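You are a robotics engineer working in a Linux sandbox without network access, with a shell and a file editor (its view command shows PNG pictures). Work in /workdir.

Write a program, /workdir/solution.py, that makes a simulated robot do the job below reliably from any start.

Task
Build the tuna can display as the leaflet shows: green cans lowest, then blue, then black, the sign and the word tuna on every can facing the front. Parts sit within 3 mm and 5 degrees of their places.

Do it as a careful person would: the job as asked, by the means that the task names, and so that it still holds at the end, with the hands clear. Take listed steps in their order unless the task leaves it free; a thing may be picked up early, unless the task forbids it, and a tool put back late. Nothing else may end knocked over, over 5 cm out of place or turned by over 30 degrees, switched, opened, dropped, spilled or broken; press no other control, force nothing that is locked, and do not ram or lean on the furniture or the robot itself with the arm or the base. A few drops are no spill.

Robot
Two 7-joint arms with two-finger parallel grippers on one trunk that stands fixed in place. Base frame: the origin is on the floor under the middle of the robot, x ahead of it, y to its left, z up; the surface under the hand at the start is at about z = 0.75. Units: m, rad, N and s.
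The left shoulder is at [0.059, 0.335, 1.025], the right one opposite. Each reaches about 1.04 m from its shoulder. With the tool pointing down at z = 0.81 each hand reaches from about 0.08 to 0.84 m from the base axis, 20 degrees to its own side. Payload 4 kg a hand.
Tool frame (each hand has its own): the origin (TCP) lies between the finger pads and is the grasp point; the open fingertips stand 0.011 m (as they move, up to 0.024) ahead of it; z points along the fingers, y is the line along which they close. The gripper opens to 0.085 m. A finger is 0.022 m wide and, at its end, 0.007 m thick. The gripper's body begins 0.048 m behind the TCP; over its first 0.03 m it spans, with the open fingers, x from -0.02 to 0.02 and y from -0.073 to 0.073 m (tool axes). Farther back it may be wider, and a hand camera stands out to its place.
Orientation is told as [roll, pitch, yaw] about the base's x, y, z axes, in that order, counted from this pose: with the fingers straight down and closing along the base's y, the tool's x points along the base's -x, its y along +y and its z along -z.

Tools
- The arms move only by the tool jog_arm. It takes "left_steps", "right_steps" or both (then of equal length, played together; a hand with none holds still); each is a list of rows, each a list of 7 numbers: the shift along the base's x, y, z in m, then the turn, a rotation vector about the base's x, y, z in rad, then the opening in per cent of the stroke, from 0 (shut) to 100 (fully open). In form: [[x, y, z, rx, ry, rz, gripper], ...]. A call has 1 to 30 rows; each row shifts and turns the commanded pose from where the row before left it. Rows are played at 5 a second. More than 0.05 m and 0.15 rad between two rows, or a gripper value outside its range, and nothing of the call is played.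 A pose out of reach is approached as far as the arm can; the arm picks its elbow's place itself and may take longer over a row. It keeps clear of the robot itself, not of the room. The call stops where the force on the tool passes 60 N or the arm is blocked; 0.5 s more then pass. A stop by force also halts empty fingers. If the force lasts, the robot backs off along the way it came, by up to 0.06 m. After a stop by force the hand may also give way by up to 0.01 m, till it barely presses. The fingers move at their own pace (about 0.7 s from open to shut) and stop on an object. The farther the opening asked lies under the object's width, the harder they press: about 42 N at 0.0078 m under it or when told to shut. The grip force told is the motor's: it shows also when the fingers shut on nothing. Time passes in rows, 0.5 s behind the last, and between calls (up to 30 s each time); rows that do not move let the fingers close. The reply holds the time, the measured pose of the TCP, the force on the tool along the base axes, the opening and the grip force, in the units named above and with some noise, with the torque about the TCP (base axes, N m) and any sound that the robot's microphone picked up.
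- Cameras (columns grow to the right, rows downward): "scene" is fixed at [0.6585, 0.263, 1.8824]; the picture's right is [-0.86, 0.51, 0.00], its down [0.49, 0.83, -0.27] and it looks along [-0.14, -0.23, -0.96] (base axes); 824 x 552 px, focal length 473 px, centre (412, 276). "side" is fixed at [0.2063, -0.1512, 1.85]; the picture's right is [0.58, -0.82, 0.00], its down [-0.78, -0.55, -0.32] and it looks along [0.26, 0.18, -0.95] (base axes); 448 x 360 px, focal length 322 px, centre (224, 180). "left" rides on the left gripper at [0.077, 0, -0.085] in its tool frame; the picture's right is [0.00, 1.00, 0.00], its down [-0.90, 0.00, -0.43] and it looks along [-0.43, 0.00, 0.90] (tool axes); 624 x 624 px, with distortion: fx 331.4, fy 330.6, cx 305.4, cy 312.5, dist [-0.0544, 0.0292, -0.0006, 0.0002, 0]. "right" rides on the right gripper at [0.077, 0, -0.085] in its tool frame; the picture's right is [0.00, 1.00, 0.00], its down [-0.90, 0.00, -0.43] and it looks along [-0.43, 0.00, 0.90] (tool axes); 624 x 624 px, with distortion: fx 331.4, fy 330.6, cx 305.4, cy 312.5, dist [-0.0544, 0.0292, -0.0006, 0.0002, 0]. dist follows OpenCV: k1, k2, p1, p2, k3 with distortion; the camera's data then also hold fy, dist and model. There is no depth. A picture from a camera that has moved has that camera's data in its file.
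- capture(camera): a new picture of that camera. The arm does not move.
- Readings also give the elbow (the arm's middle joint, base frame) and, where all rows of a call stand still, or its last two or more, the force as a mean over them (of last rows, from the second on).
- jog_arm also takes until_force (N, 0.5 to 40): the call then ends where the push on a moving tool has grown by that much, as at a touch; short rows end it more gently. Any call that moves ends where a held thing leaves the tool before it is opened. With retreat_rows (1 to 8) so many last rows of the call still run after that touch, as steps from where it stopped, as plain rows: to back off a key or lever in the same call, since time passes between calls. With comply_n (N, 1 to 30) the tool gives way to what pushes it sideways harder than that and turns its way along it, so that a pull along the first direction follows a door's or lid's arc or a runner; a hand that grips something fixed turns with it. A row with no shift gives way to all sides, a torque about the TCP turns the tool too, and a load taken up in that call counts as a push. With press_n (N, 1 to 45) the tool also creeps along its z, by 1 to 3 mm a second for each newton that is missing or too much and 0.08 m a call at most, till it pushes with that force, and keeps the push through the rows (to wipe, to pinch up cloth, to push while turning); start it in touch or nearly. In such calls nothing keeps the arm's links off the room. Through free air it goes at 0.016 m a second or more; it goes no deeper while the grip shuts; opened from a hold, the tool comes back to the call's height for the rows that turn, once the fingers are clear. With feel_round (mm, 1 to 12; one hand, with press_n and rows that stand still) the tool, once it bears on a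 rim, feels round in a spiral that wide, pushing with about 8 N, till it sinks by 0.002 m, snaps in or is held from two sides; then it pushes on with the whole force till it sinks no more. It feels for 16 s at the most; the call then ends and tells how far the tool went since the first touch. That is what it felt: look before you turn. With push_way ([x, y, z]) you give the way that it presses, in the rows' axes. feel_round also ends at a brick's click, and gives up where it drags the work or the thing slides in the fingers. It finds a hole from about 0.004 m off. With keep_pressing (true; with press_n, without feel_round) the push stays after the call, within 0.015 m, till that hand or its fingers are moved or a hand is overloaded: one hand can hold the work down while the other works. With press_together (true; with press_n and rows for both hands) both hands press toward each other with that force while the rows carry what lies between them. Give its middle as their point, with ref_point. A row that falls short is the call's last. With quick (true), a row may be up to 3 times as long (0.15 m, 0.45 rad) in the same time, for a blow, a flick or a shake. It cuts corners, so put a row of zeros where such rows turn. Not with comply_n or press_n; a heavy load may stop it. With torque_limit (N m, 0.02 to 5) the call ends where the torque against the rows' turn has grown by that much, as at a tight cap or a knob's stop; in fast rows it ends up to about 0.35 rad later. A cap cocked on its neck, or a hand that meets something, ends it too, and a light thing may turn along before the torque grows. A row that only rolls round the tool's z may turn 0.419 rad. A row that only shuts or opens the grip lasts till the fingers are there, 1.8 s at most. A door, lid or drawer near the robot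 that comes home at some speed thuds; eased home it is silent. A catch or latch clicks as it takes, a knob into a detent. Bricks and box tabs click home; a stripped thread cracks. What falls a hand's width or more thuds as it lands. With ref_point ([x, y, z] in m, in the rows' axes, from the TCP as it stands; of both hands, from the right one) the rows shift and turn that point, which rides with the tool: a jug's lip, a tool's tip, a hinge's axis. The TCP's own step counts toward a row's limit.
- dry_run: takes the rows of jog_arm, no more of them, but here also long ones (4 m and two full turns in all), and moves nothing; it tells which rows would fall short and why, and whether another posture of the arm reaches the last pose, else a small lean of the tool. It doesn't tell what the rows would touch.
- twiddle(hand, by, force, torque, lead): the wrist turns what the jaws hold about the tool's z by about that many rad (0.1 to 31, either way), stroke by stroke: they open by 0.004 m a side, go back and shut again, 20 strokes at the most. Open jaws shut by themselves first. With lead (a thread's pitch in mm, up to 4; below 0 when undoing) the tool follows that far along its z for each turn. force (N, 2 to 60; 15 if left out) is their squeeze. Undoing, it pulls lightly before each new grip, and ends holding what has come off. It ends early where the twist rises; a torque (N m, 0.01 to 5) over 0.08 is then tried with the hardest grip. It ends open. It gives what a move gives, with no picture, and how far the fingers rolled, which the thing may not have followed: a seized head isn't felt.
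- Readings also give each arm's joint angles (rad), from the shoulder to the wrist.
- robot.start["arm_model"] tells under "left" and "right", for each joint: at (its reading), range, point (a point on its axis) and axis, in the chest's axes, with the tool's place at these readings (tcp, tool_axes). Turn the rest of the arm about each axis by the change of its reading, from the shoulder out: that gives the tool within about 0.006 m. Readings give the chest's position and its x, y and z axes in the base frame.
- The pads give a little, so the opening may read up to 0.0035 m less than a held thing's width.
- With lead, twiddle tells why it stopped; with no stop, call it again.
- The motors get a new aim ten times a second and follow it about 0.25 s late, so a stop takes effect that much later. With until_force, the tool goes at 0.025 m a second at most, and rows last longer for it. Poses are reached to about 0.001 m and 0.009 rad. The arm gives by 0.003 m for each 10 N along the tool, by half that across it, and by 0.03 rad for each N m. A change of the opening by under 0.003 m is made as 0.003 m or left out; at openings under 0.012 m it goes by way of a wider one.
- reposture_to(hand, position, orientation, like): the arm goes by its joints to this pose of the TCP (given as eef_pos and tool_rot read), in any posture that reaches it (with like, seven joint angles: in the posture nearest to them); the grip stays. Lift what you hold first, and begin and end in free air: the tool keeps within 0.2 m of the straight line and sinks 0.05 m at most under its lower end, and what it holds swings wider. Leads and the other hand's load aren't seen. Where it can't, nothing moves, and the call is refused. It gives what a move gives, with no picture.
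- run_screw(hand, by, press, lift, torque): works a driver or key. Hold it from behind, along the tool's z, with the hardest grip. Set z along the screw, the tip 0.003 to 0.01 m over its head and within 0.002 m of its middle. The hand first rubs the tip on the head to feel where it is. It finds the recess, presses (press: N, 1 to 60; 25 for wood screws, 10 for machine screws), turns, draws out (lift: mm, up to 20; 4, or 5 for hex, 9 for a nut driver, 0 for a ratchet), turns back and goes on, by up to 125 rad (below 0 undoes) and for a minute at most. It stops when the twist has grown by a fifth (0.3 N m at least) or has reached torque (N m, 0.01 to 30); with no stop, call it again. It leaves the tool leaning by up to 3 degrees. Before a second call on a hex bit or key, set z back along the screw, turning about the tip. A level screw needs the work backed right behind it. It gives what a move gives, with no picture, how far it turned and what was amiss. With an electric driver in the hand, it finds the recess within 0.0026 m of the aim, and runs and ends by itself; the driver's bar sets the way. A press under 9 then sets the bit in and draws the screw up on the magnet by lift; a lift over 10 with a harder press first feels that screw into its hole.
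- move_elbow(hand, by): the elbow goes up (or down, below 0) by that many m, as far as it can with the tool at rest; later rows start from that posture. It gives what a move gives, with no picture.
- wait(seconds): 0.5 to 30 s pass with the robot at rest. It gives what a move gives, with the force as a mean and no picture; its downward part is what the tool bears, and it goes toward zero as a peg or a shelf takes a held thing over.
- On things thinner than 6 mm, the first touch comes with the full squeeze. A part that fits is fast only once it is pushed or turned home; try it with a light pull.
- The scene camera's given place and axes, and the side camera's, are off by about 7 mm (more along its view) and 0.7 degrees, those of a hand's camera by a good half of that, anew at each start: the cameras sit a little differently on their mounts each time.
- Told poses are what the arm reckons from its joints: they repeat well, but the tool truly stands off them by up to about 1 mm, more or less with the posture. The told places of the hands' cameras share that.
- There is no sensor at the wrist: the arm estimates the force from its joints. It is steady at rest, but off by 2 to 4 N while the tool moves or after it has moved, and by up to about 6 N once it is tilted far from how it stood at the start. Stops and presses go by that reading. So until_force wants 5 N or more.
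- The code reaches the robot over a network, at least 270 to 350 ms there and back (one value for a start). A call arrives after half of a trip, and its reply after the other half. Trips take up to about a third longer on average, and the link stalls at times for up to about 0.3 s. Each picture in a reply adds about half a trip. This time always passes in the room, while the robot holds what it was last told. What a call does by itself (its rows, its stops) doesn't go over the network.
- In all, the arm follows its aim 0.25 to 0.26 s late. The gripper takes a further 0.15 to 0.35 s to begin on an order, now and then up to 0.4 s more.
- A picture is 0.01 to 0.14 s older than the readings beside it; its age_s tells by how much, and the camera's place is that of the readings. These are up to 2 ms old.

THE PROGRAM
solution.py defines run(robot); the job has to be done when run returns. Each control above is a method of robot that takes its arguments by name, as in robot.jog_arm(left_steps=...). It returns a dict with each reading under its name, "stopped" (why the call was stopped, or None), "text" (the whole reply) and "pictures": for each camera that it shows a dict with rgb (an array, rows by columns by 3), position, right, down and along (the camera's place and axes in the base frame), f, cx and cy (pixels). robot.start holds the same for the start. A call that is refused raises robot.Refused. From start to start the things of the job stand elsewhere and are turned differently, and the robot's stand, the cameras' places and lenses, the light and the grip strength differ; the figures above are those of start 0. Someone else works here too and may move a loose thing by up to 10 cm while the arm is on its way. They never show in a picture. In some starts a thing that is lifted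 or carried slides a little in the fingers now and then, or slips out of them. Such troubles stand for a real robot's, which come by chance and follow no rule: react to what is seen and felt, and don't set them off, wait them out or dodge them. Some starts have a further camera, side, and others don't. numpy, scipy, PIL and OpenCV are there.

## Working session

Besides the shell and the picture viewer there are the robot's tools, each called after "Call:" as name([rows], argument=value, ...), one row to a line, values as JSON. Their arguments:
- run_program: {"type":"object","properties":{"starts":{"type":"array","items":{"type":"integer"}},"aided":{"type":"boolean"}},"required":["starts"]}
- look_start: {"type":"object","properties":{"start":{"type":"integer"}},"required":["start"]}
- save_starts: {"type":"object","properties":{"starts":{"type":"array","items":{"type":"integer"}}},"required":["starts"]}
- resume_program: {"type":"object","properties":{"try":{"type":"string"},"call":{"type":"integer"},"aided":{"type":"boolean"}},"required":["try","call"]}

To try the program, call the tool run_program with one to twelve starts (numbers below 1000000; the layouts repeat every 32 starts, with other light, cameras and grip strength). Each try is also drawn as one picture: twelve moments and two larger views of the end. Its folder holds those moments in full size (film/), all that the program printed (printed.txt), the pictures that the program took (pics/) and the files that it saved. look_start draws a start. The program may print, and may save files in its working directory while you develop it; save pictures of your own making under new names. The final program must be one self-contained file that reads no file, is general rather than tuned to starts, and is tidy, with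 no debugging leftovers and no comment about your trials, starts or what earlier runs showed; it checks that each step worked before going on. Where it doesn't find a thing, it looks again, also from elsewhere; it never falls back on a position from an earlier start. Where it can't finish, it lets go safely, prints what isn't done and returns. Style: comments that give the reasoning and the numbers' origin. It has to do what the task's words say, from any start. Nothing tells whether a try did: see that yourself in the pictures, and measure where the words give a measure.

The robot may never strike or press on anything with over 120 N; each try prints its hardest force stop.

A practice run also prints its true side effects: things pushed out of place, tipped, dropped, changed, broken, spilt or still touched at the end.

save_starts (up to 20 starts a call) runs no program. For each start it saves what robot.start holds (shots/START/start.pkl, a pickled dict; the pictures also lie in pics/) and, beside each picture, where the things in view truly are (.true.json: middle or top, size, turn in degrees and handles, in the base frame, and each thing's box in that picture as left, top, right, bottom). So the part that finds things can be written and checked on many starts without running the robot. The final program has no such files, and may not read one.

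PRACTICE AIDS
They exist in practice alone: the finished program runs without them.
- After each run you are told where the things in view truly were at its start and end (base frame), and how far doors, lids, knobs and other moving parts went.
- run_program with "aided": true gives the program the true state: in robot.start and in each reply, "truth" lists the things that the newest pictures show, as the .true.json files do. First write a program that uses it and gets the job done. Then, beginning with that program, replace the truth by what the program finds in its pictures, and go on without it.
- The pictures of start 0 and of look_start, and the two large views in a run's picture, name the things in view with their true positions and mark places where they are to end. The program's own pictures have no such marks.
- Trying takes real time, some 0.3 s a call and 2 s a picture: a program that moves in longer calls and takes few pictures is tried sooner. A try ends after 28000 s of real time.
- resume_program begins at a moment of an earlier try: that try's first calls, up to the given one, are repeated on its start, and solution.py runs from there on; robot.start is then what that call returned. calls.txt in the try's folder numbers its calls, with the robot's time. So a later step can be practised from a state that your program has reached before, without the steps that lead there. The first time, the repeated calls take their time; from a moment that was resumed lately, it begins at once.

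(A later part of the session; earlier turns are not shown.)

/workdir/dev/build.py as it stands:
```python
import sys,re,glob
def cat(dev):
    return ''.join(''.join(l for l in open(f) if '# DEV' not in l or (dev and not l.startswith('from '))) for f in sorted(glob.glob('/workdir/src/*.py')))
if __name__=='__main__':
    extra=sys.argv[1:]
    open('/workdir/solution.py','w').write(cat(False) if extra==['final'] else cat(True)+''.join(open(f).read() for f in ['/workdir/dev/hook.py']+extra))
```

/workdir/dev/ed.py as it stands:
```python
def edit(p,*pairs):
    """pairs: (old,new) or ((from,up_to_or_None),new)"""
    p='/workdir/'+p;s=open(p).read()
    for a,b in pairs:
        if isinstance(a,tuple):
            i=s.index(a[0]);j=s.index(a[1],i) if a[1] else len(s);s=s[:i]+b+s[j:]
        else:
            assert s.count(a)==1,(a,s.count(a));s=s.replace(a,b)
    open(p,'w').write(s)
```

```bash
cd /workdir && cat src/e_plan.py
```

```text
from d_arm import *  # DEV
# ---------------------------------------------------------------------------- planning

@dataclass
class Grip:
    """The tool's pose in a part's frame: as the hand goes for it, and once it is held."""
    before: np.ndarray
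    held: np.ndarray
    width: float
    opening: float
    cost: float
    tips: bool = False  # the fingers tip the part over its edge as they shut


@functools.lru_cache(maxsize=None)
def grips(kind):
    """All ways to hold a part. A hand that leans to its camera's side sees the part's foot and
    its place best, and keeps clear of the post; those grips cost least."""

    def grip(spot, width, yaw, lean, depth, cost, spare=16):
        """The fingertips stand depth mm beyond that spot of the part."""
        pose = tool_pose(*np.multiply(spot, MM), yaw, lean) @ shift(z=depth * MM - tip_ahead(width * MM))
        return Grip(pose, pose, width * MM, (width + spare) * MM, cost)

    def to_table(height, lean):
        """The depth that leaves a leaning pad's lower corner 1.5 mm over the table."""
        lean = np.radians(abs(lean))
        return (height - 1.5 - 11 * np.sin(lean)) / np.cos(lean)

    def turned(ways, pose):
        return [replace(way, before=pose @ way.before, held=pose @ way.held) for way in ways]

    def tipping(ways, tips):
        """Close to the wall the hand has to lean out: shutting, the fingers tip the part to them."""
        return [replace(way, opening=min(way.opening + tip * MM, 0.078), cost=way.cost + tip / 20, tips=True,
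                        before=shift(edge) @ turn("y", np.sign(edge) * tip) @ shift(-edge) @ way.held)
                for way in ways for edge in (-way.width / 2, way.width / 2) for tip in tips]

    upside_down = part(kind, np.eye(4)).flipped("x").pose
    if kind in CANS:  # the fingertips end 3 mm or more above the pockets' rims
        ways = [grip((0, 0, 24), 53, yaw, lean, 14, abs(lean - 18) / 20, spare=12)
                for lean in (-90, -58, 45, -12, 0, 10, 18, 28) for yaw in range(0, 360, 15)]
        return ways + turned(ways[:72], upside_down)  # the steep ones are for a fallen can
    if kind == "post":  # either end may go down and either face to the front
        ways = [grip((0, 0, z), width, yaw, lean, to_table(half, 90 - lean), abs(lean - 48) / 20 + abs(z) / 60)
                for width, half, yaw in ((30, 6, 0), (12, 15, 90))
                for z in (-25, 0, 25, 50) for lean in (40, 48, 56, 65, 80)]
        return [replace(way, before=turn("x", a) @ turn("z", b) @ way.held)
                for way in ways for a in (0, 180) for b in (0, 180)]
    if kind == "sign":
        ways = [grip((0, 0, 36), 24, yaw, lean, 18, abs(lean - 20) / 30, spare=24)
                for yaw in (90, 270) for lean in (-58, -45, -30, -15, 0, 15, 25, 35, 45)]
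        flat = [grip((0, 0, 14), 50, yaw, lean, to_table(12, lean), 1)
                for yaw in (90, 270) for lean in (-45, 0, 30, 45)]
        faces = [shift(z=25 * MM) @ turn("y", side) @ shift(z=-12 * MM) for side in (90, -90)]
        fallen = turned(ways, upside_down) + turned(flat, faces[0]) + turned(flat, faces[1])
        return ways + tipping(ways, (10, 20, 30)) + fallen
    # The more the fingers lean over the tray, the farther back on the tab they have to be.
    by_tab = [grip((abs(lean) / 6 - 7, 0, 6), 46, yaw, lean, to_table(6, lean), abs(lean - 25) / 30)
              for yaw in (0, 180) for lean in (-12, 0, 12, 20, 28, 35, 42)]
    by_tray = [grip((ROW_X, y, 6), 58.6, yaw, lean, to_table(6, lean), 1 + abs(lean - 15) / 30, spare=12)
               for y in (-45, 45) for yaw in (90, 270) for lean in (-25, -12, 0, 12, 25)]
    return by_tab + by_tray


@dataclass(eq=False)
class Place:
    """Where a part is to go: its pose on a support, and how far it slides down into that."""
    support: Thing
    offset: np.ndarray
    depth: float = 0.0
    seated: Thing = None  # stands for the part once it is built in

    def pose(self, height=0.0):
        return shift(z=height) @ self.support.pose @ self.offset


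def leaflet_steps(base):
    """The steps that follow the base in the leaflet, each as the places that it fills."""

    def place(kind, support, spot, depth):
        offset = shift(*np.multiply(spot, MM))
        return Place(support, offset, depth * MM, part(kind, support.pose @ offset))

    def on_post(kind, depth):
        return place(kind, steps[0][0].seated, (0, 0, POST_LENGTH / 2 - depth), depth)

    steps = [[place("post", base, (0, 0, PLATE + POST_LENGTH / 2), SOCKET_TOP - PLATE)]]
    tier, floor, free = base, PLATE, POST_LENGTH
    for kind, count, shelf_kind in zip(CANS, (4, 3, 2), ("long shelf", "short shelf", None)):
        row = sorted((np.arange(count) - (count - 1) / 2) * PITCH, key=abs)
        steps.append([place(kind, tier, (ROW_X, y, floor), RIM) for y in row])
        free -= CAN_HEIGHT
        if shelf_kind:
            steps.append([on_post(shelf_kind, free)])
            tier, floor, free = steps[-1][0].seated, SHELF_FLOOR, free - SHELF_FLOOR
    return steps + [[on_post("sign", SIGN_SOCKET)]]


@dataclass
class Plan:
    arm: Arm
    thing: Thing
    grip: Grip
    place: Place
    picked: tuple = None     # once it is gripped: the part as it stood, and the last view of it there
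    held: np.ndarray = None  # the tool's pose in the part's frame, as last seen

    @property
    def part_pose(self):
        return self.arm.tool @ inv(self.held)


APPROACH = 0.08  # the open hand comes and goes this far along its own axis
SAG = 0.012      # room that is left under a part, in case it slides down in the fingers
LIFT = 0.06      # lifts a part over the cans
HOVER = 0.025    # over the mouth of its place
RELEASE = 0.008  # by how much the fingers open to let go: 4 mm a side fits between the cans
MOST_STRAIN = 2.4


class Scene:
    """What stands where, and the planning of moves through it."""

    def __init__(self, arms, bench):
        self.arms, self.bench = arms, bench
        self.leaflet = Thing("leaflet", LEAFLET, bench.pose @ SHEET)
        self.loose, self.built = [], []
        self.most_strain = MOST_STRAIN

    @property
    def missing(self):
        return list((KIT - Counter(thing.kind for thing in self.built + self.loose)).elements())

    def arms_for(self, thing):
        """The arm on a thing's own side, and the other one."""
        return self.arms[::1 if thing.middle[1] > self.bench.pose[1, 3] else -1]

    def slide(self, thing, pose):
        """Notes that a built part has slid to this pose. The base is loose, and takes all along."""
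        move = shift(*pose[:2, 3]) @ turn("z", yaw_of(pose) - yaw_of(thing.pose)) @ shift(*-thing.pose[:2, 3])
        for other in self.built if thing.kind == "base" else [thing]:
            other.pose = move @ other.pose

    def on_bench(self, thing):
        return BENCH.distance(apply(inv(self.bench.pose), thing.skin) * [1, 1, 0]).max() <= 0

    def besides(self, *things):
        """All that stands on the bench but these."""
        return [self.leaflet] + [other for other in self.built + self.loose if other not in things]

    def obstacles(self, arm, *besides):
        idle = [Thing("hand", Cylinder(100, -355, 25), other.tool) for other in self.arms if other is not arm]
        return [Thing("walls", WALLS, self.bench.pose), *idle, *self.besides(*besides)]

    def strain(self, arm, postures):
        """Above 1 where a move leaves little room for the model's errors: where the elbow, which
        is 0.13 m thick, gets within 0.06 m of a wall, or a joint turns by over 0.3 rad in a row."""
        if postures is None:
            return np.inf
        elbows = np.array([arm.chain(posture)[1][3] for posture in postures])
        gaps = np.maximum(WALLS.distance(apply(inv(self.bench.pose), elbows)) - 0.065, MM)
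        return max(min(0.06, 1.3 * gaps[0]) / gaps.min(), abs(np.diff(postures, axis=0)).max() / 0.3)

    def follow(self, arm, joints, poses):
        """The joint angles at the end of a path, or None if the arm can't take it."""
        postures = None if joints is None else arm.follow(joints, poses)
        return postures[-1] if self.strain(arm, postures) < self.most_strain else None

    def routes(self, start, end, loaded):
        """Ways from start to end, low and direct ones first: up, toward the robot, across while
        turning, and down again."""
        level = loaded and abs(tilt_of(start @ loaded.pose) - tilt_of(end @ loaded.pose)) < 45
        if not loaded:
            yield [line(start, end, laps=laps) for laps in (0, 1, -1)]
        for rise, room, across in itertools.product((0, 0.04, 0.09, 0.16), (0, 0.2, 0.33), (1, 0, 2)):
            z = max(start[2, 3], end[2, 3]) + rise
            vias = [pose.copy() for pose in (start, start, end, end)]
            for via in vias:
                via[2, 3] = z
            for via in vias[1:3]:
                via[0, 3] = min(via[0, 3], self.bench.pose[0, 3] - room)
                via[1, 3] = (start, via, end)[across][1, 3]
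            lead = line(start, vias[0]) + line(vias[0], vias[1])
            tail = line(vias[2], vias[3]) + line(vias[3], end)
            yield [lead + line(vias[1], vias[2], level=level, laps=laps) + tail for laps in (0, 1, -1)]

    def free_routes(self, arm, joints, start, end, opening, thing=None, load=None):
        """Free paths for the hand, each with its strain. If thing is carried, load is that thing
        in the tool's frame."""
        obstacles = [self.bench, *self.obstacles(arm, thing)]

        def gap(pose):
            skin = apply(pose, load.skin if load else np.zeros((0, 3)))
            carried = clearance(np.r_[skin, skin - [0, 0, SAG]], obstacles, enough=0.01)
            return min(hand_clearance(pose, opening, obstacles, 0.01), carried)

        needed = min(0.008, gap(start) - 0.5 * MM, gap(end) - 0.5 * MM)
        for paths in self.routes(start, end, load) if gap(end) > -3 * MM else ():
            for path in sorted(paths, key=len)[:2]:
                if arm.may_spin(joints, [start, *path]) and all(gap(pose) > needed for pose in path[::4]):
                    strain = self.strain(arm, arm.follow(joints, path))
                    if strain < self.most_strain and all(gap(pose) > needed for pose in path):
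                        yield strain, path

    def best_routes(self, *trip):
        """Up to eight free paths, the strained ones last."""
        strained = []
        for strain, path in itertools.islice(self.free_routes(*trip), 8):
            if strain <= 1:
                yield path
            else:
                strained.append((strain + 0.05 * len(strained), path))
        yield from (path for _, path in sorted(strained, key=lambda pair: pair[0]))

    def arrive(self, arm, joints, *trip):
        """The joint angles after the best free path, or None."""
        path = None if joints is None else next(self.best_routes(arm, joints, *trip), None)
        return None if path is None else arm.follow(joints, path)[-1]

    def lift(self, pose):
        """The move that frees a part at this pose: over the cans, or all the way off the post."""
        below = apply(self.built[0].pose, [0, 0, (PLATE + POST_LENGTH) * MM]) - origin(pose)
        return shift(z=max(below[2] + HOVER, 0) if np.hypot(*below[:2]) < 0.02 else LIFT)

    def room_to_pick(self, arm, thing, grip):
        """The smallest gap while the hand comes, shuts and lifts; below 0 if it can't."""
        if grip.tips and (tilt_of(thing.pose) > 20 or thing.pose[2, 3] > TABLE_Z + 0.03):
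            return -1.0
        tool = thing.pose @ grip.before
        stages = [(tool, grip.opening), (tool, grip.width), (tool @ shift(z=-0.03), grip.opening),
                  (tool @ shift(z=-APPROACH), grip.opening), (self.lift(thing.pose) @ tool, grip.width)]
        return self.room(arm, thing, stages)

    def room_to_place(self, arm, thing, place, grip, least=0.0):
        tool, opening = place.pose() @ grip.held, grip.width + RELEASE
        stages = [(tool @ shift(z=-back), opening) for back in (0, 0.03, APPROACH)]
        stages += [(shift(z=z) @ tool, grip.width) for z in np.linspace(0, place.depth + HOVER, 3)]
        return self.room(arm, thing, stages, least)

    def room(self, arm, thing, stages, least=0.0):
        if not all(arm.reaches(tool) and tool[2, 2] < -0.3 for tool, _ in stages):
            return -1.0
        gap, obstacles = 0.008, self.obstacles(arm, thing)
        for tool, opening in stages:
            gap = hand_clearance(tool, opening, obstacles, gap)
            if gap < least or hand_clearance(tool, opening, [self.bench], 0) < -3 * MM:
                return -1.0
        return gap

    def feasible(self, plan):
        """Plays the whole transfer through on the arm's model."""
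        arm, thing, grip, place = plan.arm, plan.thing, plan.grip, plan.place
        pick, put = thing.pose @ grip.before, place.pose() @ grip.held
        near, lifted = pick @ shift(z=-APPROACH), self.lift(thing.pose) @ pick
        over = shift(z=place.depth + HOVER) @ put
        joints = self.arrive(arm, arm.joints, arm.tool, near, grip.opening)
        joints = self.follow(arm, joints, line(near, pick) + line(pick, lifted))
        joints = self.arrive(arm, joints, lifted, over, grip.width, thing, thing.at(inv(grip.held)))
        return self.follow(arm, joints, line(over, put) + line(put, put @ shift(z=-APPROACH))) is not None

    def options(self, arm, thing, place, choice):
        """Plans with the grips of this choice that have room at both ends, the best first."""
        options = []
        for grip in choice:
            here = self.room_to_pick(arm, thing, grip)
            there = self.room_to_place(arm, thing, place, grip) if here >= 0 else -1
            if there >= 0:
                options.append((grip.cost - (here + there) / 0.005, Plan(arm, thing, grip, place)))
        return [plan for _, plan in sorted(options, key=lambda option: option[0])]

    def unhandiness(self, point):
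        """How far a point is from the middle of an arm's side, where the hand can lean all ways."""
        x, y, _ = apply(inv(self.bench.pose), point)
        return np.hypot(x + 0.26, abs(y) - 0.32)

    def free_places(self, arm, thing, ways):
        """Spots on the table with room for the fingers all round, the handiest first, each in
        all of these attitudes."""
        spots = itertools.product(np.arange(-0.36, -0.08, 0.04), arm.side * np.arange(0.2, 0.52, 0.05), [-TABLE_Z])
        for spot in sorted(spots, key=lambda spot: self.unhandiness(apply(self.bench.pose, spot))):
            for attitude in ways:
                place = Place(self.bench, shift(*spot) @ resting(thing.kind, attitude).pose)
                there = thing.at(place.pose())
                if self.on_bench(there) and clearance(there.skin, self.obstacles(arm, thing)) > 0.02:
                    yield place

    def plan_stopover(self, arm, thing, ways, next_move):
        """A move to a spot on the table, in one of these attitudes, from where there is a next move."""
        ways = [turn("z", arm.side * yaw) @ way for yaw in (20, -20, 70, -70, 115, -115, 160, -160) for way in ways]
        taking = [grip for grip in grips(thing.kind) if self.room_to_pick(arm, thing, grip) >= 0]
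        places = itertools.islice(self.free_places(arm, thing, ways), 100 if taking else 0)
        for plans in itertools.islice(filter(None, (self.options(arm, thing, p, taking) for p in places)), 20):
            plan = next(filter(self.feasible, plans[:3]), None)
            if plan:
                now, thing.pose = thing.pose, plan.place.pose()
                leads_on, thing.pose = next_move(), now
                if leads_on:
                    return plan
        return None

    def plan_righting(self, arm, thing):
        """One grip tips a part by a quarter turn, round the line along which the fingers close. So
        what is upside down goes onto its side first, and so does a sign that lies flat."""
        if thing.pose[2, 2] < -0.7 or (thing.kind == "sign" and abs(thing.pose[2, 0]) > 0.7):
            ways = [turn("x", 90) @ turn("z", roll) for roll in range(0, 360, 90 if thing.kind in CANS else 180)]
            return self.plan_stopover(arm, thing, ways, lambda: self.plan_righting(arm, thing))
        return self.plan_stopover(arm, thing, [np.eye(4)], lambda: True)

    def plan_move(self, thing, goal):
        """The next move toward having this part at the goal, or None. The arm on the part's own
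        side is asked first, for the other one would have to reach over the display."""
        near, far = self.arms_for(thing)
        as_it_is = [levelled(thing)]
        if thing.kind != "post" and tilt_of(thing.pose) > 45:
            return (self.plan_righting(near, thing)
                    or self.plan_stopover(near, thing, as_it_is, lambda: self.plan_righting(near, thing))
                    or self.plan_righting(far, thing)
                    or self.plan_stopover(far, thing, as_it_is, lambda: self.plan_righting(far, thing)))
        if is_askew(thing):  # its tilt isn't known well enough to build it in from there
            return (self.plan_stopover(near, thing, as_it_is, lambda: True)
                    or self.plan_stopover(far, thing, as_it_is, lambda: True))
        fitting = {arm: [grip for grip in grips(thing.kind) if self.room_to_place(arm, thing, goal, grip) >= 0]
                   for arm in self.arms}

        def direct(arm):
            return next(filter(self.feasible, self.options(arm, thing, goal, fitting[arm])[:10]), None)

        laid_out = attitudes("post") if thing.kind == "post" else [np.eye(4)]
        return (direct(near)
                or (fitting[near] and self.plan_stopover(near, thing, laid_out, lambda: direct(near)))
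                or direct(far)
                or self.plan_stopover(near, thing, laid_out, lambda: direct(far))
                or self.plan_stopover(far, thing, laid_out, lambda: direct(far)))

    def plan_clearing(self, thing):
        """A move that takes a neighbour out of the fingers' way, or None."""
        gaps = {other: clearance(thing.skin, [other]) for other in self.loose if other is not thing}
        for other in sorted(gaps, key=gaps.get):
            plan = gaps[other] < 0.05 and self.plan_stopover(
                self.arms_for(other)[0], other, [levelled(other)], lambda: clearance(thing.skin, [other]) > 0.05)
            if plan:
                return plan
        return None

    def plan_drag(self, thing):
        """Where no finger fits beside a part, the shut fingertips draw it into the open by its top."""
        arm, _ = self.arms_for(thing)
        obstacles = self.obstacles(arm, thing)

        def gain(way):
            gaps = [clearance(thing.skin + share * origin(way), obstacles) for share in np.linspace(0, 1, 12)]
            free = self.on_bench(thing.at(way @ thing.pose)) and min(gaps) > min(gaps[0], 4 * MM) - MM
            nearer = self.unhandiness(thing.middle) - self.unhandiness(apply(way, thing.middle))
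            return gaps[-1] - gaps[0] + 0.3 * nearer if free else 0

        way = max((shift(*apply(turn("z", yaw), [length, 0, 0]))
                   for length in (0.04, 0.08, 0.14, 0.2) for yaw in range(0, 360, 15)), key=gain)
        top = thing.middle[2] + resting(thing.kind, levelled(thing)).middle[2] - TABLE_Z
        for lean, yaw in itertools.product((10, 25, 40), sorted(range(-150, 181, 30), key=abs)):
            tool = tool_pose(*thing.middle[:2], top, yaw, lean) @ shift(-11 * MM, 0, -tip_ahead(0))
            grip = Grip(inv(thing.pose) @ tool, inv(thing.pose) @ tool, 0, 0, 0)
            plan = Plan(arm, thing, grip, Place(self.bench, inv(self.bench.pose) @ way @ thing.pose))
            if gain(way) > 0.01 and self.options(arm, thing, plan.place, [grip]) and self.feasible(plan):
                return plan
        return None

    def choose(self, goal):
        """The next move toward filling a place, or None. It is planned with less strain than is
        allowed when it is made, for the arm never goes quite like its model."""
        things = sorted((thing for thing in self.loose if thing.kind == goal.seated.kind),
                        key=lambda thing: distance(thing.pose, goal.pose()))
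        planners = (lambda thing: self.plan_move(thing, goal), self.plan_clearing, self.plan_drag)
        plan = None
        for planner, self.most_strain, thing in itertools.product(planners, (1.5, 2.1), things):
            plan = plan or planner(thing)
        self.most_strain = MOST_STRAIN
        return plan
```

```bash
cd /workdir && sed -n 1,60p src/a_geo.py; grep -n "PLATE\b.*=\|RIM\b.*=\|CAN_HEIGHT.*=\|SHELF_FLOOR.*=" src/a_geo.py | head; grep -n "def line" -A26 src/a_geo.py
```

```text
"""Builds the tuna can display: post, green cans, long shelf, blue cans, short shelf,
black cans, sign, in the leaflet's order.

The fits leave less than a millimetre of play, so both hand cameras are calibrated first.
Every part is found by fitting the edges of its shape to pictures: on the table, again in
the fingers together with its place, and a last time after it has been let go. A part that
cannot go to its place with one grip is first set down nearer and turned.

Poses are 4 x 4 matrices in the base frame, in metres; angles are in degrees. A part's own
x points to its back, y to the left and z up, so at yaw 0 it faces the robot.
"""
import functools
import itertools
from collections import Counter
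from dataclasses import dataclass, replace

import cv2
import numpy as np
from scipy import fft, ndimage, optimize
from scipy.spatial.transform import Rotation

MM = 0.001


# ---------------------------------------------------------------------------- poses

def shift(x=0.0, y=0.0, z=0.0):
    pose = np.eye(4)
    pose[:3, 3] = x, y, z
    return pose


def rotate(vector):
    """The pose for a rotation vector in rad."""
    pose = np.eye(4)
    pose[:3, :3] = cv2.Rodrigues(np.array(vector, float))[0]
    return pose


def turn(axis, degrees):
    return rotate(np.eye(3)["xyz".index(axis)] * np.radians(degrees))


def inv(pose):
    return np.linalg.inv(pose)


def apply(pose, points):
    return np.asarray(points) @ pose[:3, :3].T + pose[:3, 3]


def origin(pose):
    return pose[:3, 3].copy()


def wrap(degrees):
    return (degrees + 180.0) % 360.0 - 180.0


def yaw_of(pose):
252:RIM = 4              # height of the pockets' rims
254:PLATE, SOCKET_TOP, SHELF_FLOOR, CAN_HEIGHT, POST_LENGTH = 14, 44, 7, 38, 164
90:def line(a, b, step=0.03, level=False, laps=0, rows=1):
91-    """Poses from a to b, one for each row of jog_arm. The spin about the tool's own axis (or,
92-    to keep a load level, about the vertical) is kept apart from the rest of the rotation, so
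93-    that whole laps can be added to it: the wrist may have to go the long way round."""
94-    axis = np.array([0.0, 0.0, -1.0]) if level else a[:3, 2]
95-    *vector, scalar = Rotation.from_rotvec(rotation_between(a, b)).as_quat()
96-    spin = 2 * np.arctan2(axis @ vector, scalar) + 2 * np.pi * laps
97-    rest = rotation_between(a, rotate(-spin * axis) @ b)
98-    swept = abs(spin) + np.linalg.norm(rest)
99-    rows = int(np.ceil(max(distance(a, b) / step, swept / 0.14, rows) - 0.02))  # a row may turn 0.15 rad
100-    poses = []
101-    for s in np.arange(1, rows + 1) / rows:
102-        ahead = s * spin if level else spin
103-        pose = rotate(ahead * axis) @ rotate(s * rest) @ rotate((s * spin - ahead) * axis) @ a
104-        pose[:3, 3] = (1 - s) * origin(a) + s * origin(b)
105-        poses.append(pose)
106-    return poses
107-
108-
109-# ---------------------------------------------------------------------------- shapes
110-
111-class Boxes:
112-    """A solid made of boxes (x0, x1, y0, y1, z0, z1), given in mm."""
113-
114-    def __init__(self, *boxes, spacing=3):
115-        corners = np.sort(np.array(boxes, float).reshape(-1, 3, 2), axis=2) * MM
116-        self.low, self.high = corners[..., 0], corners[..., 1]
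```

```bash
cd /workdir/dev && python3 - <<'E'
from ed import edit
edit('src/e_plan.py',
 ("LIFT = 0.06      # lifts a part over the cans","LIFT = 0.045     # just over the cans: what is carried low doesn't fall far"),
 ("(0, 0.04, 0.09, 0.16), (0, 0.2, 0.33)","(0, 0.015, 0.05, 0.1, 0.17), (0, 0.2, 0.33)"))
E
cd /workdir && python3 dev/build.py && python3 -c "import solution" && cat dev/hook.py | head -90
```

```text
# ---- dev hook
import pickle, time, traceback, resource
NAMES={'display base':'base','display post':'post','small sweet corn can':'green can','small spring water can':'blue can','small hot pepper can':'black can','long shelf':'long shelf','short shelf':'short shelf','display sign':'sign'}
class Rec:
    def __init__(s,r): s._r=r; s.start=r.start; s.Refused=r.Refused; s.n=0; s.pic=0; s.truth=r.start.get('truth'); s.last=r.start; s.log=[]; s.all=[]
    def __getattr__(s,n):
        def f(**k):
            if s.last['t']>3800 or time.process_time()>1500: raise RuntimeError('dev cap')
            r=getattr(s._r,n)(**k); s.n+=1
            if n=='capture':
                s.truth=r.get('truth'); s.pic=s.n; s.all=(s.all+[s.truth])[-6:]
                s.log.append(('pic',s.n,k['camera'],{a:b for a,b in r['pictures'][k['camera']].items() if a!='rgb'},s.last[k['camera']+'_opening'],s.truth))
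            elif n=='dry_run':
                if 'every row is in reach' not in r: print(f'{s.n} dry',str({a:b for a,b in r.items() if 'short' in a})[:260])
            else:
                s.last=r
                h='left' if 'left_steps' in k else 'right'
                if r['stopped']: print(f'{s.n} stop' if 'as was asked' in r['stopped'] else f'   STOP {s.n} '+r['stopped'][:110],r['stopped'][:17],r[h+'_contact_force'],r[h+'_joint angles'][5])
                ex={a:b for a,b in r.items() if not a.startswith(('left','right','chest','stopped','hardest','stops so')) and a not in('text','truth','pictures','stopped','t','taken')}
                if ex: print('   EXTRA',s.n,str(ex)[:300])
            return r
        return f
def fmt(v,d=1): return '['+' '.join(f'{x:.{d}f}' for x in v)+']'
def note(*a):
    out=[]
    for x in a:
        if isinstance(x,Thing):
            tr=sum(REC.all,[]) if a[0] in('survey','base') and REC.truth is not None else REC.truth
            T=[t for t in tr or [] if NAMES.get(t['name'])==x.kind]
            if T:
                t=min(T,key=lambda t:np.linalg.norm(t['centre']-x.middle));dy=wrap(yaw_of(x.pose)-t['yaw']-90)
                if x.kind=='post': dy=wrap(2*dy)/2
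                out.append(f"{x.kind} err{fmt((x.middle-t['centre'])*1000)} {dy:.1f}d"+(f" tilt{t['tilt']}" if t['tilt']%90 else ''))
            else: out.append(f'{x.kind}@{fmt(x.middle*1000)} {yaw_of(x.pose):.1f}d')
        elif isinstance(x,np.ndarray) and x.shape==(4,4): out.append(fmt(origin(x)*1000)+fmt(np.degrees(rotation_between(np.eye(4),x))))
        elif isinstance(x,np.ndarray): out.append(fmt(x,2 if len(x)==7 else 1))
        elif isinstance(x,(float,np.floating)): out.append(f'{x:.2f}')
        else: out.append(str(x)[:150])
    print(f"{REC.n}/{REC.pic} t{REC.last['t']:.0f}",*out)
    if JOB and JOB[0].scene:
        S=JOB[0].scene
        REC.log.append(('state',REC.n,a[0],S.bench.pose,[(t.kind,t.pose) for t in S.built],[(t.kind,t.pose) for t in S.loose],[(r.mount_error,r.tool,r.joints) for r in S.arms],[(x.kind,x.pose) for x in a if isinstance(x,Thing)]))
_run=run;JOB=[];_init=Job.__init__
def _i(self,robot): _init(self,robot); JOB[:]=[self]
Job.__init__=_i
def run(robot):
    global REC
    REC=Rec(robot)
    try: _run(REC)
    except Exception: traceback.print_exc()
    finally:
        pickle.dump(REC.log,open('log.pkl','wb'))
        open('notes.txt','w').write(''.join(LINES)); _print(''.join(l for l in LINES if not l[0].isdigit())[-300:],'calls',REC.n,'t',REC.last['t'],'cpu %.0f'%time.process_time(),'MB',resource.getrusage(0).ru_maxrss//1024)
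_print=print;LINES=[]
def print(*a): LINES.append(' '.join(map(str,a))+'\n'); open('notes.txt','a').write(LINES[-1])

MODE=None
def dev_steps(job,steps):
    if not MODE: return steps
    rng=np.random.default_rng(int(abs(job.scene.built[0].pose[0,3])*1e7)%1000003)
    if MODE=='drag':
        for kind in ('long shelf','green can','post','short shelf'):
            t=max((t for t in job.scene.loose if t.kind==kind),key=lambda t:t.middle[0]);p=job.scene.plan_drag(t);print('   DRAG',kind,p and fmt(t.at(p.place.pose()).middle*1000))
            if p:
                job.transfer(p);[job.park(a) for a in job.arms];job.recover(t)
                job.park(p.arm)
        job.sign_limit=-.1*MM
        return [steps[0],steps[-1]]
    if MODE=='sign': steps=[steps[0],steps[-1]];drops=Counter({'sign':2,'post':1})
    if MODE=='cans': steps=steps[:4];drops=Counter({'green can':2,'long shelf':2,'blue can':3})
    _travel=Job.travel;done=set()
    def travel(self,arm,pose,unwind=False):
        p=self.carried
        if p and p.place.seated and drops[p.thing.kind]>0 and distance(pose,p.place.pose(p.place.depth+HOVER)@p.grip.held)<1e-6 and distance(arm.tool,pose)>.12:
            drops[p.thing.kind]-=1
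            path=next(self.scene.best_routes(arm,arm.joints,arm.tool,pose,arm.opening,p.thing,p.thing.at(inv(p.held))));path=arm.paced(path)
            k=int(len(path)*(rng.uniform(0.55,1) if MODE=='cans' else rng.choice([0,0,rng.uniform()])));rows=arm.rows(path[:k+3]);rows[k:]=[r[:6]+[100*(arm.opening+.006)/.085] for r in rows[k:]]
            for i in range(0,len(rows),30): arm.read(self.robot.jog_arm(**{arm.name+'_steps':rows[i:i+30]}))
            arm.rest(1);print('   TESTDROP',REC.n,p.thing.kind,k,len(path));raise Mishap('dropped')
        return _travel(self,arm,pose,unwind)
    Job.travel=travel
    return steps
```

Call:
run_program(starts=[68,74,47,69], aided=true)

```text
start 68: the program ran to its end; ended at 1591 s after 798 calls; force stops 0; side effects: none; picture: runs/023_start68/film.png
truly, at the start (base frame, m): display base middle [0.6, -0.051, 0.772], turned -88.0 degrees; display post middle [0.663, -0.506, 0.756], turned -98.0 degrees; small sweet corn can middle [0.578, 0.167, 0.769], turned -62.0 degrees; small sweet corn can middle [0.567, 0.284, 0.769], turned -117.0 degrees; small sweet corn can middle [0.666, 0.17, 0.769], turned -128.0 degrees; small sweet corn can middle [0.663, 0.27, 0.769], turned -65.0 degrees; long shelf middle [0.796, 0.326, 0.755], turned 74.0 degrees; small spring water can middle [0.57, -0.25, 0.769], turned -125.0 degrees; small spring water can middle [0.586, -0.335, 0.769], turned -76.0 degrees; small spring water can middle [0.611, -0.42, 0.769], turned -24.0 degrees; short shelf middle [0.797, -0.366, 0.755], turned -97.0 degrees; small hot pepper can middle [0.666, -0.25, 0.769], turned -57.0 degrees; small hot pepper can middle [0.671, -0.34, 0.769], turned -98.0 degrees; display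 sign middle [0.885, -0.352, 0.775], turned 92.0 degrees; leaflet middle [0.816, -0.04, 0.883], turned -90.0 degrees
truly, at the end (base frame, m): display base middle [0.6, -0.051, 0.772], turned -88.0 degrees; display post middle [0.634, -0.049, 0.846], turned 92.0 degrees; small sweet corn can middle [0.583, -0.082, 0.783], turned -89.0 degrees; small sweet corn can middle [0.58, 0.039, 0.783], turned -87.0 degrees; small sweet corn can middle [0.581, -0.022, 0.783], turned -88.0 degrees; small sweet corn can middle [0.584, -0.141, 0.783], turned -87.0 degrees; long shelf middle [0.599, -0.05, 0.807], turned -88.0 degrees; small spring water can middle [0.579, 0.009, 0.828], turned -88.0 degrees; small spring water can middle [0.58, -0.051, 0.828], turned -89.0 degrees; small spring water can middle [0.583, -0.111, 0.828], turned -89.0 degrees; short shelf middle [0.599, -0.051, 0.852], turned -88.0 degrees; small hot pepper can middle [0.583, -0.081, 0.873], turned -88.0 degrees; small hot pepper can middle [0.581, -0.021, 0.873], turned -88.0 degrees; display sign middle [0.634, -0.05, 0.933], turned -88.0 degrees
   RETRY blue can
   RETRY blue can
   RETRY blue can
   RETRY blue can
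   RETRY blue can
   RETRY blue can
   RETRY blue can
The blue can doesn't go into its place.
   SLID sign [ -0.1  -0.8 -11.1] 0.3
The display is built.
 calls 798 t 1590.4 cpu 208 MB 261

start 74: the program ran to its end; ended at 1725 s after 842 calls; force stops 0; side effects: none; picture: runs/023_start74/film.png
truly, at the start (base frame, m): display base middle [0.579, -0.1, 0.772], turned -89.0 degrees; display post middle [0.658, -0.554, 0.756], turned -71.0 degrees; small sweet corn can middle [0.499, 0.127, 0.769], turned 91.0 degrees; small sweet corn can middle [0.507, 0.205, 0.769], turned -101.0 degrees; small sweet corn can middle [0.585, 0.102, 0.769], turned -118.0 degrees; small sweet corn can middle [0.621, 0.233, 0.769], turned -55.0 degrees; long shelf middle [0.775, 0.269, 0.755], turned 101.0 degrees; small spring water can middle [0.529, -0.299, 0.769], turned -113.0 degrees; small spring water can middle [0.506, -0.387, 0.769], turned -67.0 degrees; small spring water can middle [0.527, -0.495, 0.769], turned -79.0 degrees; short shelf middle [0.736, -0.396, 0.755], turned -90.0 degrees; small hot pepper can middle [0.616, -0.3, 0.769], turned -57.0 degrees; small hot pepper can middle [0.602, -0.388, 0.769], turned -92.0 degrees; display sign middle [0.825, -0.407, 0.775], turned -87.0 degrees; leaflet middle [0.766, -0.09, 0.883], turned -90.0 degrees
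truly, at the end (base frame, m): display base middle [0.579, -0.1, 0.772], turned -89.0 degrees; display post middle [0.612, -0.1, 0.846], turned 91.0 degrees; small sweet corn can middle [0.56, -0.071, 0.783], turned -88.0 degrees; small sweet corn can middle [0.562, -0.191, 0.783], turned -88.0 degrees; small sweet corn can middle [0.561, -0.131, 0.783], turned -90.0 degrees; small sweet corn can middle [0.56, -0.01, 0.783], turned -88.0 degrees; long shelf middle [0.578, -0.1, 0.807], turned -89.0 degrees; small spring water can middle [0.56, -0.101, 0.828], turned -90.0 degrees; small spring water can middle [0.561, -0.161, 0.828], turned -90.0 degrees; small spring water can middle [0.56, -0.04, 0.828], turned -89.0 degrees; short shelf middle [0.578, -0.101, 0.852], turned -89.0 degrees; small hot pepper can middle [0.561, -0.131, 0.873], turned -90.0 degrees; small hot pepper can middle [0.56, -0.071, 0.873], turned -89.0 degrees; display sign middle [0.612, -0.1, 0.933], turned -89.0 degrees; corn wheel middle [0.357, 0.578, 0.767], turned 104.0 degrees; corn wheel middle [0.284, 0.578, 0.767], turned 101.0 degrees
ed pose is now the measured one stopped in row 12 [-1.8, 0.7, 0.3] 1.091
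   EXTRA 648 {'heard': 'thud'}
The right arm was stopped in row 12 (right hand): the held thing left the tool; the commanded pose is now the measured one.
   MISSING ['black can']
   MISSING ['black can']
The display is built.
 calls 842 t 1725.3 cpu 269 MB 257

start 47: the program ran to its end; ended at 1391 s after 693 calls; force stops 0; side effects: none; picture: runs/023_start47/film.png
truly, at the start (base frame, m): display base middle [0.638, 0.02, 0.772], turned -89.0 degrees; display post middle [0.761, -0.434, 0.756], turned -80.0 degrees; small sweet corn can middle [0.571, 0.221, 0.769], turned -73.0 degrees; small sweet corn can middle [0.568, 0.336, 0.769], turned -91.0 degrees; small sweet corn can middle [0.667, 0.212, 0.769], turned -126.0 degrees; small sweet corn can middle [0.673, 0.33, 0.769], turned -102.0 degrees; long shelf middle [0.823, 0.379, 0.755], turned 97.0 degrees; small spring water can middle [0.579, -0.185, 0.769], turned -149.0 degrees; small spring water can middle [0.586, -0.292, 0.769], turned -86.0 degrees; small spring water can middle [0.615, -0.402, 0.769], turned -19.0 degrees; short shelf middle [0.785, -0.303, 0.755], turned -87.0 degrees; small hot pepper can middle [0.666, -0.194, 0.769], turned -57.0 degrees; small hot pepper can middle [0.678, -0.3, 0.769], turned -86.0 degrees; display sign middle [0.881, -0.332, 0.775], turned -95.0 degrees; leaflet middle [0.816, 0.01, 0.883], turned -90.0 degrees
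truly, at the end (base frame, m): display base middle [0.638, 0.02, 0.772], turned -89.0 degrees; display post middle [0.673, 0.02, 0.846], turned 91.0 degrees; small sweet corn can middle [0.62, 0.05, 0.783], turned -87.0 degrees; small sweet corn can middle [0.618, 0.11, 0.783], turned -88.0 degrees; small sweet corn can middle [0.621, -0.011, 0.783], turned -88.0 degrees; small sweet corn can middle [0.622, -0.071, 0.783], turned -88.0 degrees; long shelf middle [0.639, 0.02, 0.807], turned -88.0 degrees; small spring water can middle [0.62, 0.019, 0.828], turned -88.0 degrees; small spring water can middle [0.622, -0.041, 0.828], turned -87.0 degrees; small spring water can middle [0.618, 0.08, 0.828], turned -88.0 degrees; short shelf middle [0.639, 0.019, 0.852], turned -89.0 degrees; small hot pepper can middle [0.622, -0.012, 0.873], turned -89.0 degrees; small hot pepper can middle [0.62, 0.048, 0.873], turned -89.0 degrees; display sign middle [0.673, 0.021, 0.933], turned -89.0 degrees
   RIGHTING [-2.1  1.   0. ]
The display is built.
 calls 693 t 1391.1 cpu 181 MB 260

start 69: the program ran to its end; ended at 1414 s after 711 calls; force stops 0; side effects: none; picture: runs/023_start69/film.png
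truly, at the start (base frame, m): display base middle [0.55, 0.017, 0.772], turned -81.0 degrees; display post middle [0.677, -0.432, 0.756], turned -79.0 degrees; small sweet corn can middle [0.531, 0.215, 0.769], turned -66.0 degrees; small sweet corn can middle [0.539, 0.312, 0.769], turned -110.0 degrees; small sweet corn can middle [0.616, 0.22, 0.769], turned -128.0 degrees; small sweet corn can middle [0.667, 0.351, 0.769], turned -84.0 degrees; long shelf middle [0.769, 0.365, 0.755], turned -88.0 degrees; small spring water can middle [0.534, -0.171, 0.769], turned -95.0 degrees; small spring water can middle [0.516, -0.261, 0.769], turned -71.0 degrees; small spring water can middle [0.538, -0.417, 0.769], turned -31.0 degrees; short shelf middle [0.736, -0.283, 0.755], turned -91.0 degrees; small hot pepper can middle [0.619, -0.184, 0.769], turned -54.0 degrees; small hot pepper can middle [0.609, -0.277, 0.769], turned -93.0 degrees; display sign middle [0.835, -0.347, 0.775], turned -89.0 degrees; leaflet middle [0.769, 0.024, 0.883], turned -90.0 degrees
truly, at the end (base frame, m): display base middle [0.55, 0.017, 0.772], turned -81.0 degrees; display post middle [0.584, 0.022, 0.846], turned 99.0 degrees; small sweet corn can middle [0.528, 0.045, 0.783], turned -80.0 degrees; small sweet corn can middle [0.546, -0.074, 0.783], turned -81.0 degrees; small sweet corn can middle [0.537, -0.015, 0.783], turned -82.0 degrees; small sweet corn can middle [0.519, 0.103, 0.783], turned -82.0 degrees; long shelf middle [0.55, 0.017, 0.807], turned -81.0 degrees; small spring water can middle [0.532, 0.014, 0.828], turned -81.0 degrees; small spring water can middle [0.542, -0.045, 0.828], turned -82.0 degrees; small spring water can middle [0.523, 0.074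, 0.828], turned -81.0 degrees; short shelf middle [0.55, 0.017, 0.852], turned -81.0 degrees; small hot pepper can middle [0.537, -0.015, 0.873], turned -81.0 degrees; small hot pepper can middle [0.528, 0.044, 0.873], turned -81.0 degrees; display sign middle [0.584, 0.023, 0.933], turned -81.0 degrees
The green can isn't as it was.
   RETRY green can
   SLID blue can [-0.1  0.3 -6.8] 0.3
   SLID blue can [-0.8  0.5 -6.7] 1.6
   SLID short shelf [0.3 0.1 0.6] 2.9
   RETRY black can
The display is built.
 calls 711 t 1414.1 cpu 201 MB 266
```

```bash
cd /workdir && python3 dev/check.py 023; grep -n "RETRY blue" runs/023_start68/notes.txt | head -3; awk '/RETRY blue/{print NR; exit}' runs/023_start68/notes.txt | (read n; sed -n "$((n-16)),$((n+40))p" runs/023_start68/notes.txt | cut -c1-170)
```

```text
023_start47 OK  worst 2.3 mm (short shelf), 2 deg (small sweet corn can) tilt 0
023_start68 OK  worst 2.1 mm (small spring water can), 1 deg (small sweet corn can) tilt 0
023_start69 OK  worst 1.3 mm (small sweet corn can), 1 deg (small sweet corn can) tilt 0
023_start74 OK  worst 1.3 mm (small spring water can), 1 deg (small sweet corn can) tilt 0
126:   RETRY blue can
137:   RETRY blue can
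151:   RETRY blue can
345/345 t720 seat [-0.2 -0.1 0.4][-0.1 -0.0 0.0]
363/363 t759 support 0.88 base err[-0.8 0.1 -0.4] -0.1d [-0.4 0.2 0.6][0.0 -0.2 0.0]
363/363 t759 review 0.87 long shelf err[-0.1 -0.2 -0.1] 0.0d [-0.1 0.8 -0.2][-0.0 0.0 0.1] 3
365/363 t765 PLAN blue can right long shelf -0.00 18.00 53.00
375/375 t782 pick 0.70 blue can err[-0.8 0.1 -0.0] -0.0d
376/375 t786 gripped 52.90 [0.7 0.1 1.1]
381/381 t792 held 9 blue can err[-1.4 -0.4 0.2] 0.3d tilt1 [-0.6 -0.4 -1.1][-0.2 -0.2 -0.6]
381/381 t792 support 0.89 long shelf err[-0.2 -0.0 0.1] 0.1d [-0.3 1.0 0.5][0.0 -0.0 0.2]
381/381 t792 miss [0.9 -1.7 20.5][0.1 -0.5 -0.8]
384/384 t796 held 9 blue can err[-1.1 -0.3 0.2] -0.2d [-0.0 0.2 0.0][-0.0 0.0 0.1]
384/384 t796 support 0.89 long shelf err[-0.2 0.0 0.1] 0.1d [-0.0 0.1 0.5][0.0 -0.1 0.0]
384/384 t796 miss [0.0 0.2 -0.4][-0.2 0.1 -0.3]
385 stop stopped in row 6  [0.9, 0.0, 0.7] 0.642
385/384 t800 down True [0.9 0.0 0.7] [0.2 0.5 4.5]
387/387 t801 held 9 blue can err[-0.9 -0.7 0.2] 0.4d [0.0 -0.3 -0.1][0.1 0.0 -0.1]
387/387 t801 seat [0.3 -0.1 3.6][-0.3 -0.1 0.2]
   RETRY blue can
390/390 t806 held 9 blue can err[-0.9 -0.1 0.1] 0.4d [0.2 0.4 0.4][0.0 -0.1 -0.0]
390/390 t806 support 0.88 long shelf err[-0.2 0.0 0.2] 0.1d [-0.0 -0.1 0.7][-0.0 -0.1 -0.1]
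390/390 t806 miss [-0.9 -0.6 20.4][-0.2 -0.2 0.3]
393/393 t810 held 9 blue can err[-1.5 -0.4 -0.4] 0.4d [-0.2 -0.1 -0.3][-0.0 -0.1 0.0]
393/393 t810 support 0.89 long shelf err[-0.2 0.0 0.1] 0.1d [0.0 0.0 0.5][-0.0 -0.1 0.0]
393/393 t810 miss [-0.5 0.3 0.0][0.4 -0.2 0.3]
394 stop stopped in row 6  [-1.0, 0.7, 2.8] 0.663
394/393 t814 down True [-1.0 0.7 2.8] [-0.2 1.2 5.3]
396/396 t815 held 9 blue can err[-0.8 0.3 0.1] -0.2d [0.2 -0.1 0.2][0.0 0.1 -0.0]
396/396 t815 seat [0.2 0.9 4.5][-0.0 0.2 -0.3]
   RETRY blue can
399/399 t820 held 9 blue can err[-1.5 0.1 -0.5] -0.2d [0.1 -0.1 -0.2][-0.1 0.0 0.0]
399/399 t820 support 0.88 long shelf err[-1.0 0.0 -0.0] 0.2d [0.1 0.0 0.3][-0.0 -0.0 0.1]
399/399 t820 miss [1.7 0.7 19.0][-0.1 0.1 -0.3]
402/402 t824 held 9 blue can err[-0.6 -0.3 0.5] 0.3d [0.1 0.4 -0.1][0.0 -0.1 0.0]
402/402 t824 support 0.88 long shelf err[-1.0 0.1 0.0] 0.2d [0.0 0.2 0.4][0.0 -0.0 0.1]
402/402 t824 miss [0.5 -0.7 1.0][-0.1 0.1 0.1]
405/405 t828 held 9 blue can err[-1.5 -0.6 0.2] 0.3d [-0.4 -0.4 0.1][0.0 -0.0 -0.0]
405/405 t828 support 0.88 long shelf err[-1.1 0.0 -0.0] 0.1d [-0.0 -0.2 0.4][-0.0 -0.0 -0.1]
405/405 t828 miss [-0.3 0.1 -0.3][-0.1 0.1 0.1]
406 stop stopped in row 6  [0.7, -0.6, -0.1] 0.656
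406/405 t831 down True [0.7 -0.6 -0.1] [-0.5 0.4 5.2]
408/408 t832 held 9 blue can err[-0.4 -0.2 0.4] -0.1d [0.2 0.1 -0.1][-0.0 0.1 -0.0]
408/408 t832 seat [-0.2 0.5 4.0][0.0 0.1 -0.3]
   RETRY blue can
411/411 t837 held 9 blue can err[-1.5 0.0 -0.4] -0.1d [-0.2 0.2 -0.0][0.0 -0.0 0.0]
411/411 t837 support 0.88 long shelf err[-1.0 0.4 -0.0] -0.1d [-0.9 0.3 0.3][-0.0 0.0 -0.2]
411/411 t837 miss [-0.6 -0.9 20.1][0.0 -0.0 -0.1]
414/414 t842 held 9 blue can err[-0.7 -0.2 -0.2] -0.1d [0.2 -0.0 0.1][0.0 -0.1 0.0]
414/414 t842 support 0.89 long shelf err[-0.9 0.3 0.1] -0.1d [0.0 -0.1 0.5][-0.0 -0.0 -0.0]
414/414 t842 miss [0.3 -0.1 0.3][0.1 -0.0 0.0]
415 stop stopped in row 6  [1.3, -0.5, 2.3] 0.649
415/414 t845 down True [1.3 -0.5 2.3] [0.5 0.3 5.2]
417/417 t846 held 9 blue can err[-0.5 -0.1 -0.0] -0.1d [-0.0 -0.3 0.0][0.0 0.1 0.0]
417/417 t846 seat [0.5 -0.0 4.4][0.0 -0.2 -0.0]
   RETRY blue can
420/420 t851 held 9 blue can err[-1.2 0.6 0.2] -0.1d [-0.1 0.6 0.1][-0.1 -0.0 0.0]
420/420 t851 support 0.89 long shelf err[-0.9 0.5 0.3] -0.1d [0.0 0.2 0.6][-0.0 -0.0 0.0]
420/420 t851 miss [-0.2 1.7 19.4][-0.1 -0.2 0.0]
423/423 t856 held 9 blue can err[-0.4 -0.4 0.2] -0.1d [0.2 -0.5 -0.0][0.1 0.0 -0.1]
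```

```bash
cd /workdir && grep -h evened runs/023_*/notes.txt | cut -c1-120 | head -40; grep -B7 "RETRY" runs/023_start69/notes.txt | cut -c1-160
```

```text
386/385 t781 evened [-0.9 0.6] [-0.2 0.0 0.0] [-0.6 -1.3 2.6]
414/413 t831 evened [-1.7 0.8] [-0.8 0.1 -0.2] [-0.1 -1.8 3.9]
445/444 t906 evened [-0.9 0.5] [-0.3 0.2 0.1] [-0.6 0.7 4.7]
548/547 t1104 evened [-1.2 1.4] [-0.3 -0.1 0.0] [0.2 -0.3 3.7]
576/575 t1160 evened [-2.6 0.9] [-1.2 -0.6 0.1] [-1.4 0.0 2.1]
536/535 t1068 evened [0.6 -1.1] [0.0 -0.3 0.0] [0.5 1.3 4.2]
563/562 t1118 evened [0.7 -1.0] [-0.1 -0.3 0.0] [1.7 1.6 4.4]
593/592 t1178 evened [0.0 -1.0] [-0.7 -0.9 0.0] [1.9 0.6 4.1]
720/719 t1431 evened [-1.0 -0.7] [-0.5 -0.4 0.0] [1.3 0.2 4.1]
218/217 t451 evened [0.6 0.5] [0.0 0.0 0.0] [0.9 -2.9 4.9]
279/278 t571 evened [-1.1 0.3] [-0.4 0.4 0.1] [3.0 -1.8 3.2]
425/424 t871 evened [-0.9 0.1] [-0.8 -0.5 0.1] [2.3 1.8 3.6]
487/486 t1004 evened [-0.9 0.8] [-0.5 0.5 -0.1] [1.8 0.2 2.3]
587/586 t1190 evened [-0.7 0.2] [-0.1 0.1 0.0] [2.1 -1.9 2.6]
401/400 t843 evened [2.0 -1.2] [0.5 -0.6 -0.1] [-2.4 -1.3 1.6]
430/429 t894 evened [1.8 -1.4] [0.4 0.0 0.0] [-0.6 1.1 4.3]
459/458 t950 evened [1.4 -0.9] [0.5 0.0 0.0] [-1.8 1.9 3.3]
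628/627 t1292 evened [1.2 1.3] [0.1 0.2 -0.1] [-1.5 -2.3 3.3]
758/757 t1556 evened [1.2 1.8] [0.1 0.1 -0.1] [-1.0 -0.1 4.2]
304/304 t623 held 9 green can err[-0.2 0.2 0.3] -0.4d [0.0 0.2 0.0][-0.1 -0.0 -0.0]
304/304 t623 support 0.84 base err[0.7 0.8 0.1] -0.4d [-0.0 0.1 0.2][0.0 0.1 -0.0]
304/304 t623 miss [0.4 -0.0 0.2][-0.2 -0.0 -0.0]
305 stop stopped in row 6  [-0.4, 2.6, 0.0] 1.023
305/304 t626 down True [-0.4 2.6 0.0] [0.7 -0.2 4.5]
307/307 t628 held 9 green can err[0.1 -0.0 0.3] -0.4d tilt1 [-0.1 -0.0 0.1][-0.0 0.1 -0.0]
307/307 t628 seat [0.6 -0.1 4.1][0.2 0.3 -0.1]
   RETRY green can
--
608/608 t1231 miss [0.7 -0.8 21.2][-0.2 -0.3 0.5]
611/611 t1235 held 9 black can err[0.2 -0.6 0.2] -0.1d [-0.1 -0.0 -0.1][0.0 -0.0 0.1]
611/611 t1235 support 0.85 short shelf err[0.8 0.4 0.6] -0.2d [0.0 0.0 0.4][-0.0 -0.0 -0.0]
611/611 t1235 miss [-0.1 0.3 0.0][0.2 0.0 0.1]
612/611 t1238 down False [-1.1 -2.0 6.5] [0.3 0.4 4.6]
614/614 t1239 held 9 black can err[1.2 0.0 0.6] -0.1d tilt1 [0.2 0.1 -0.1][0.0 -0.0 0.1]
614/614 t1239 seat [0.9 0.9 3.4][0.6 -0.1 0.1]
   RETRY black can
```

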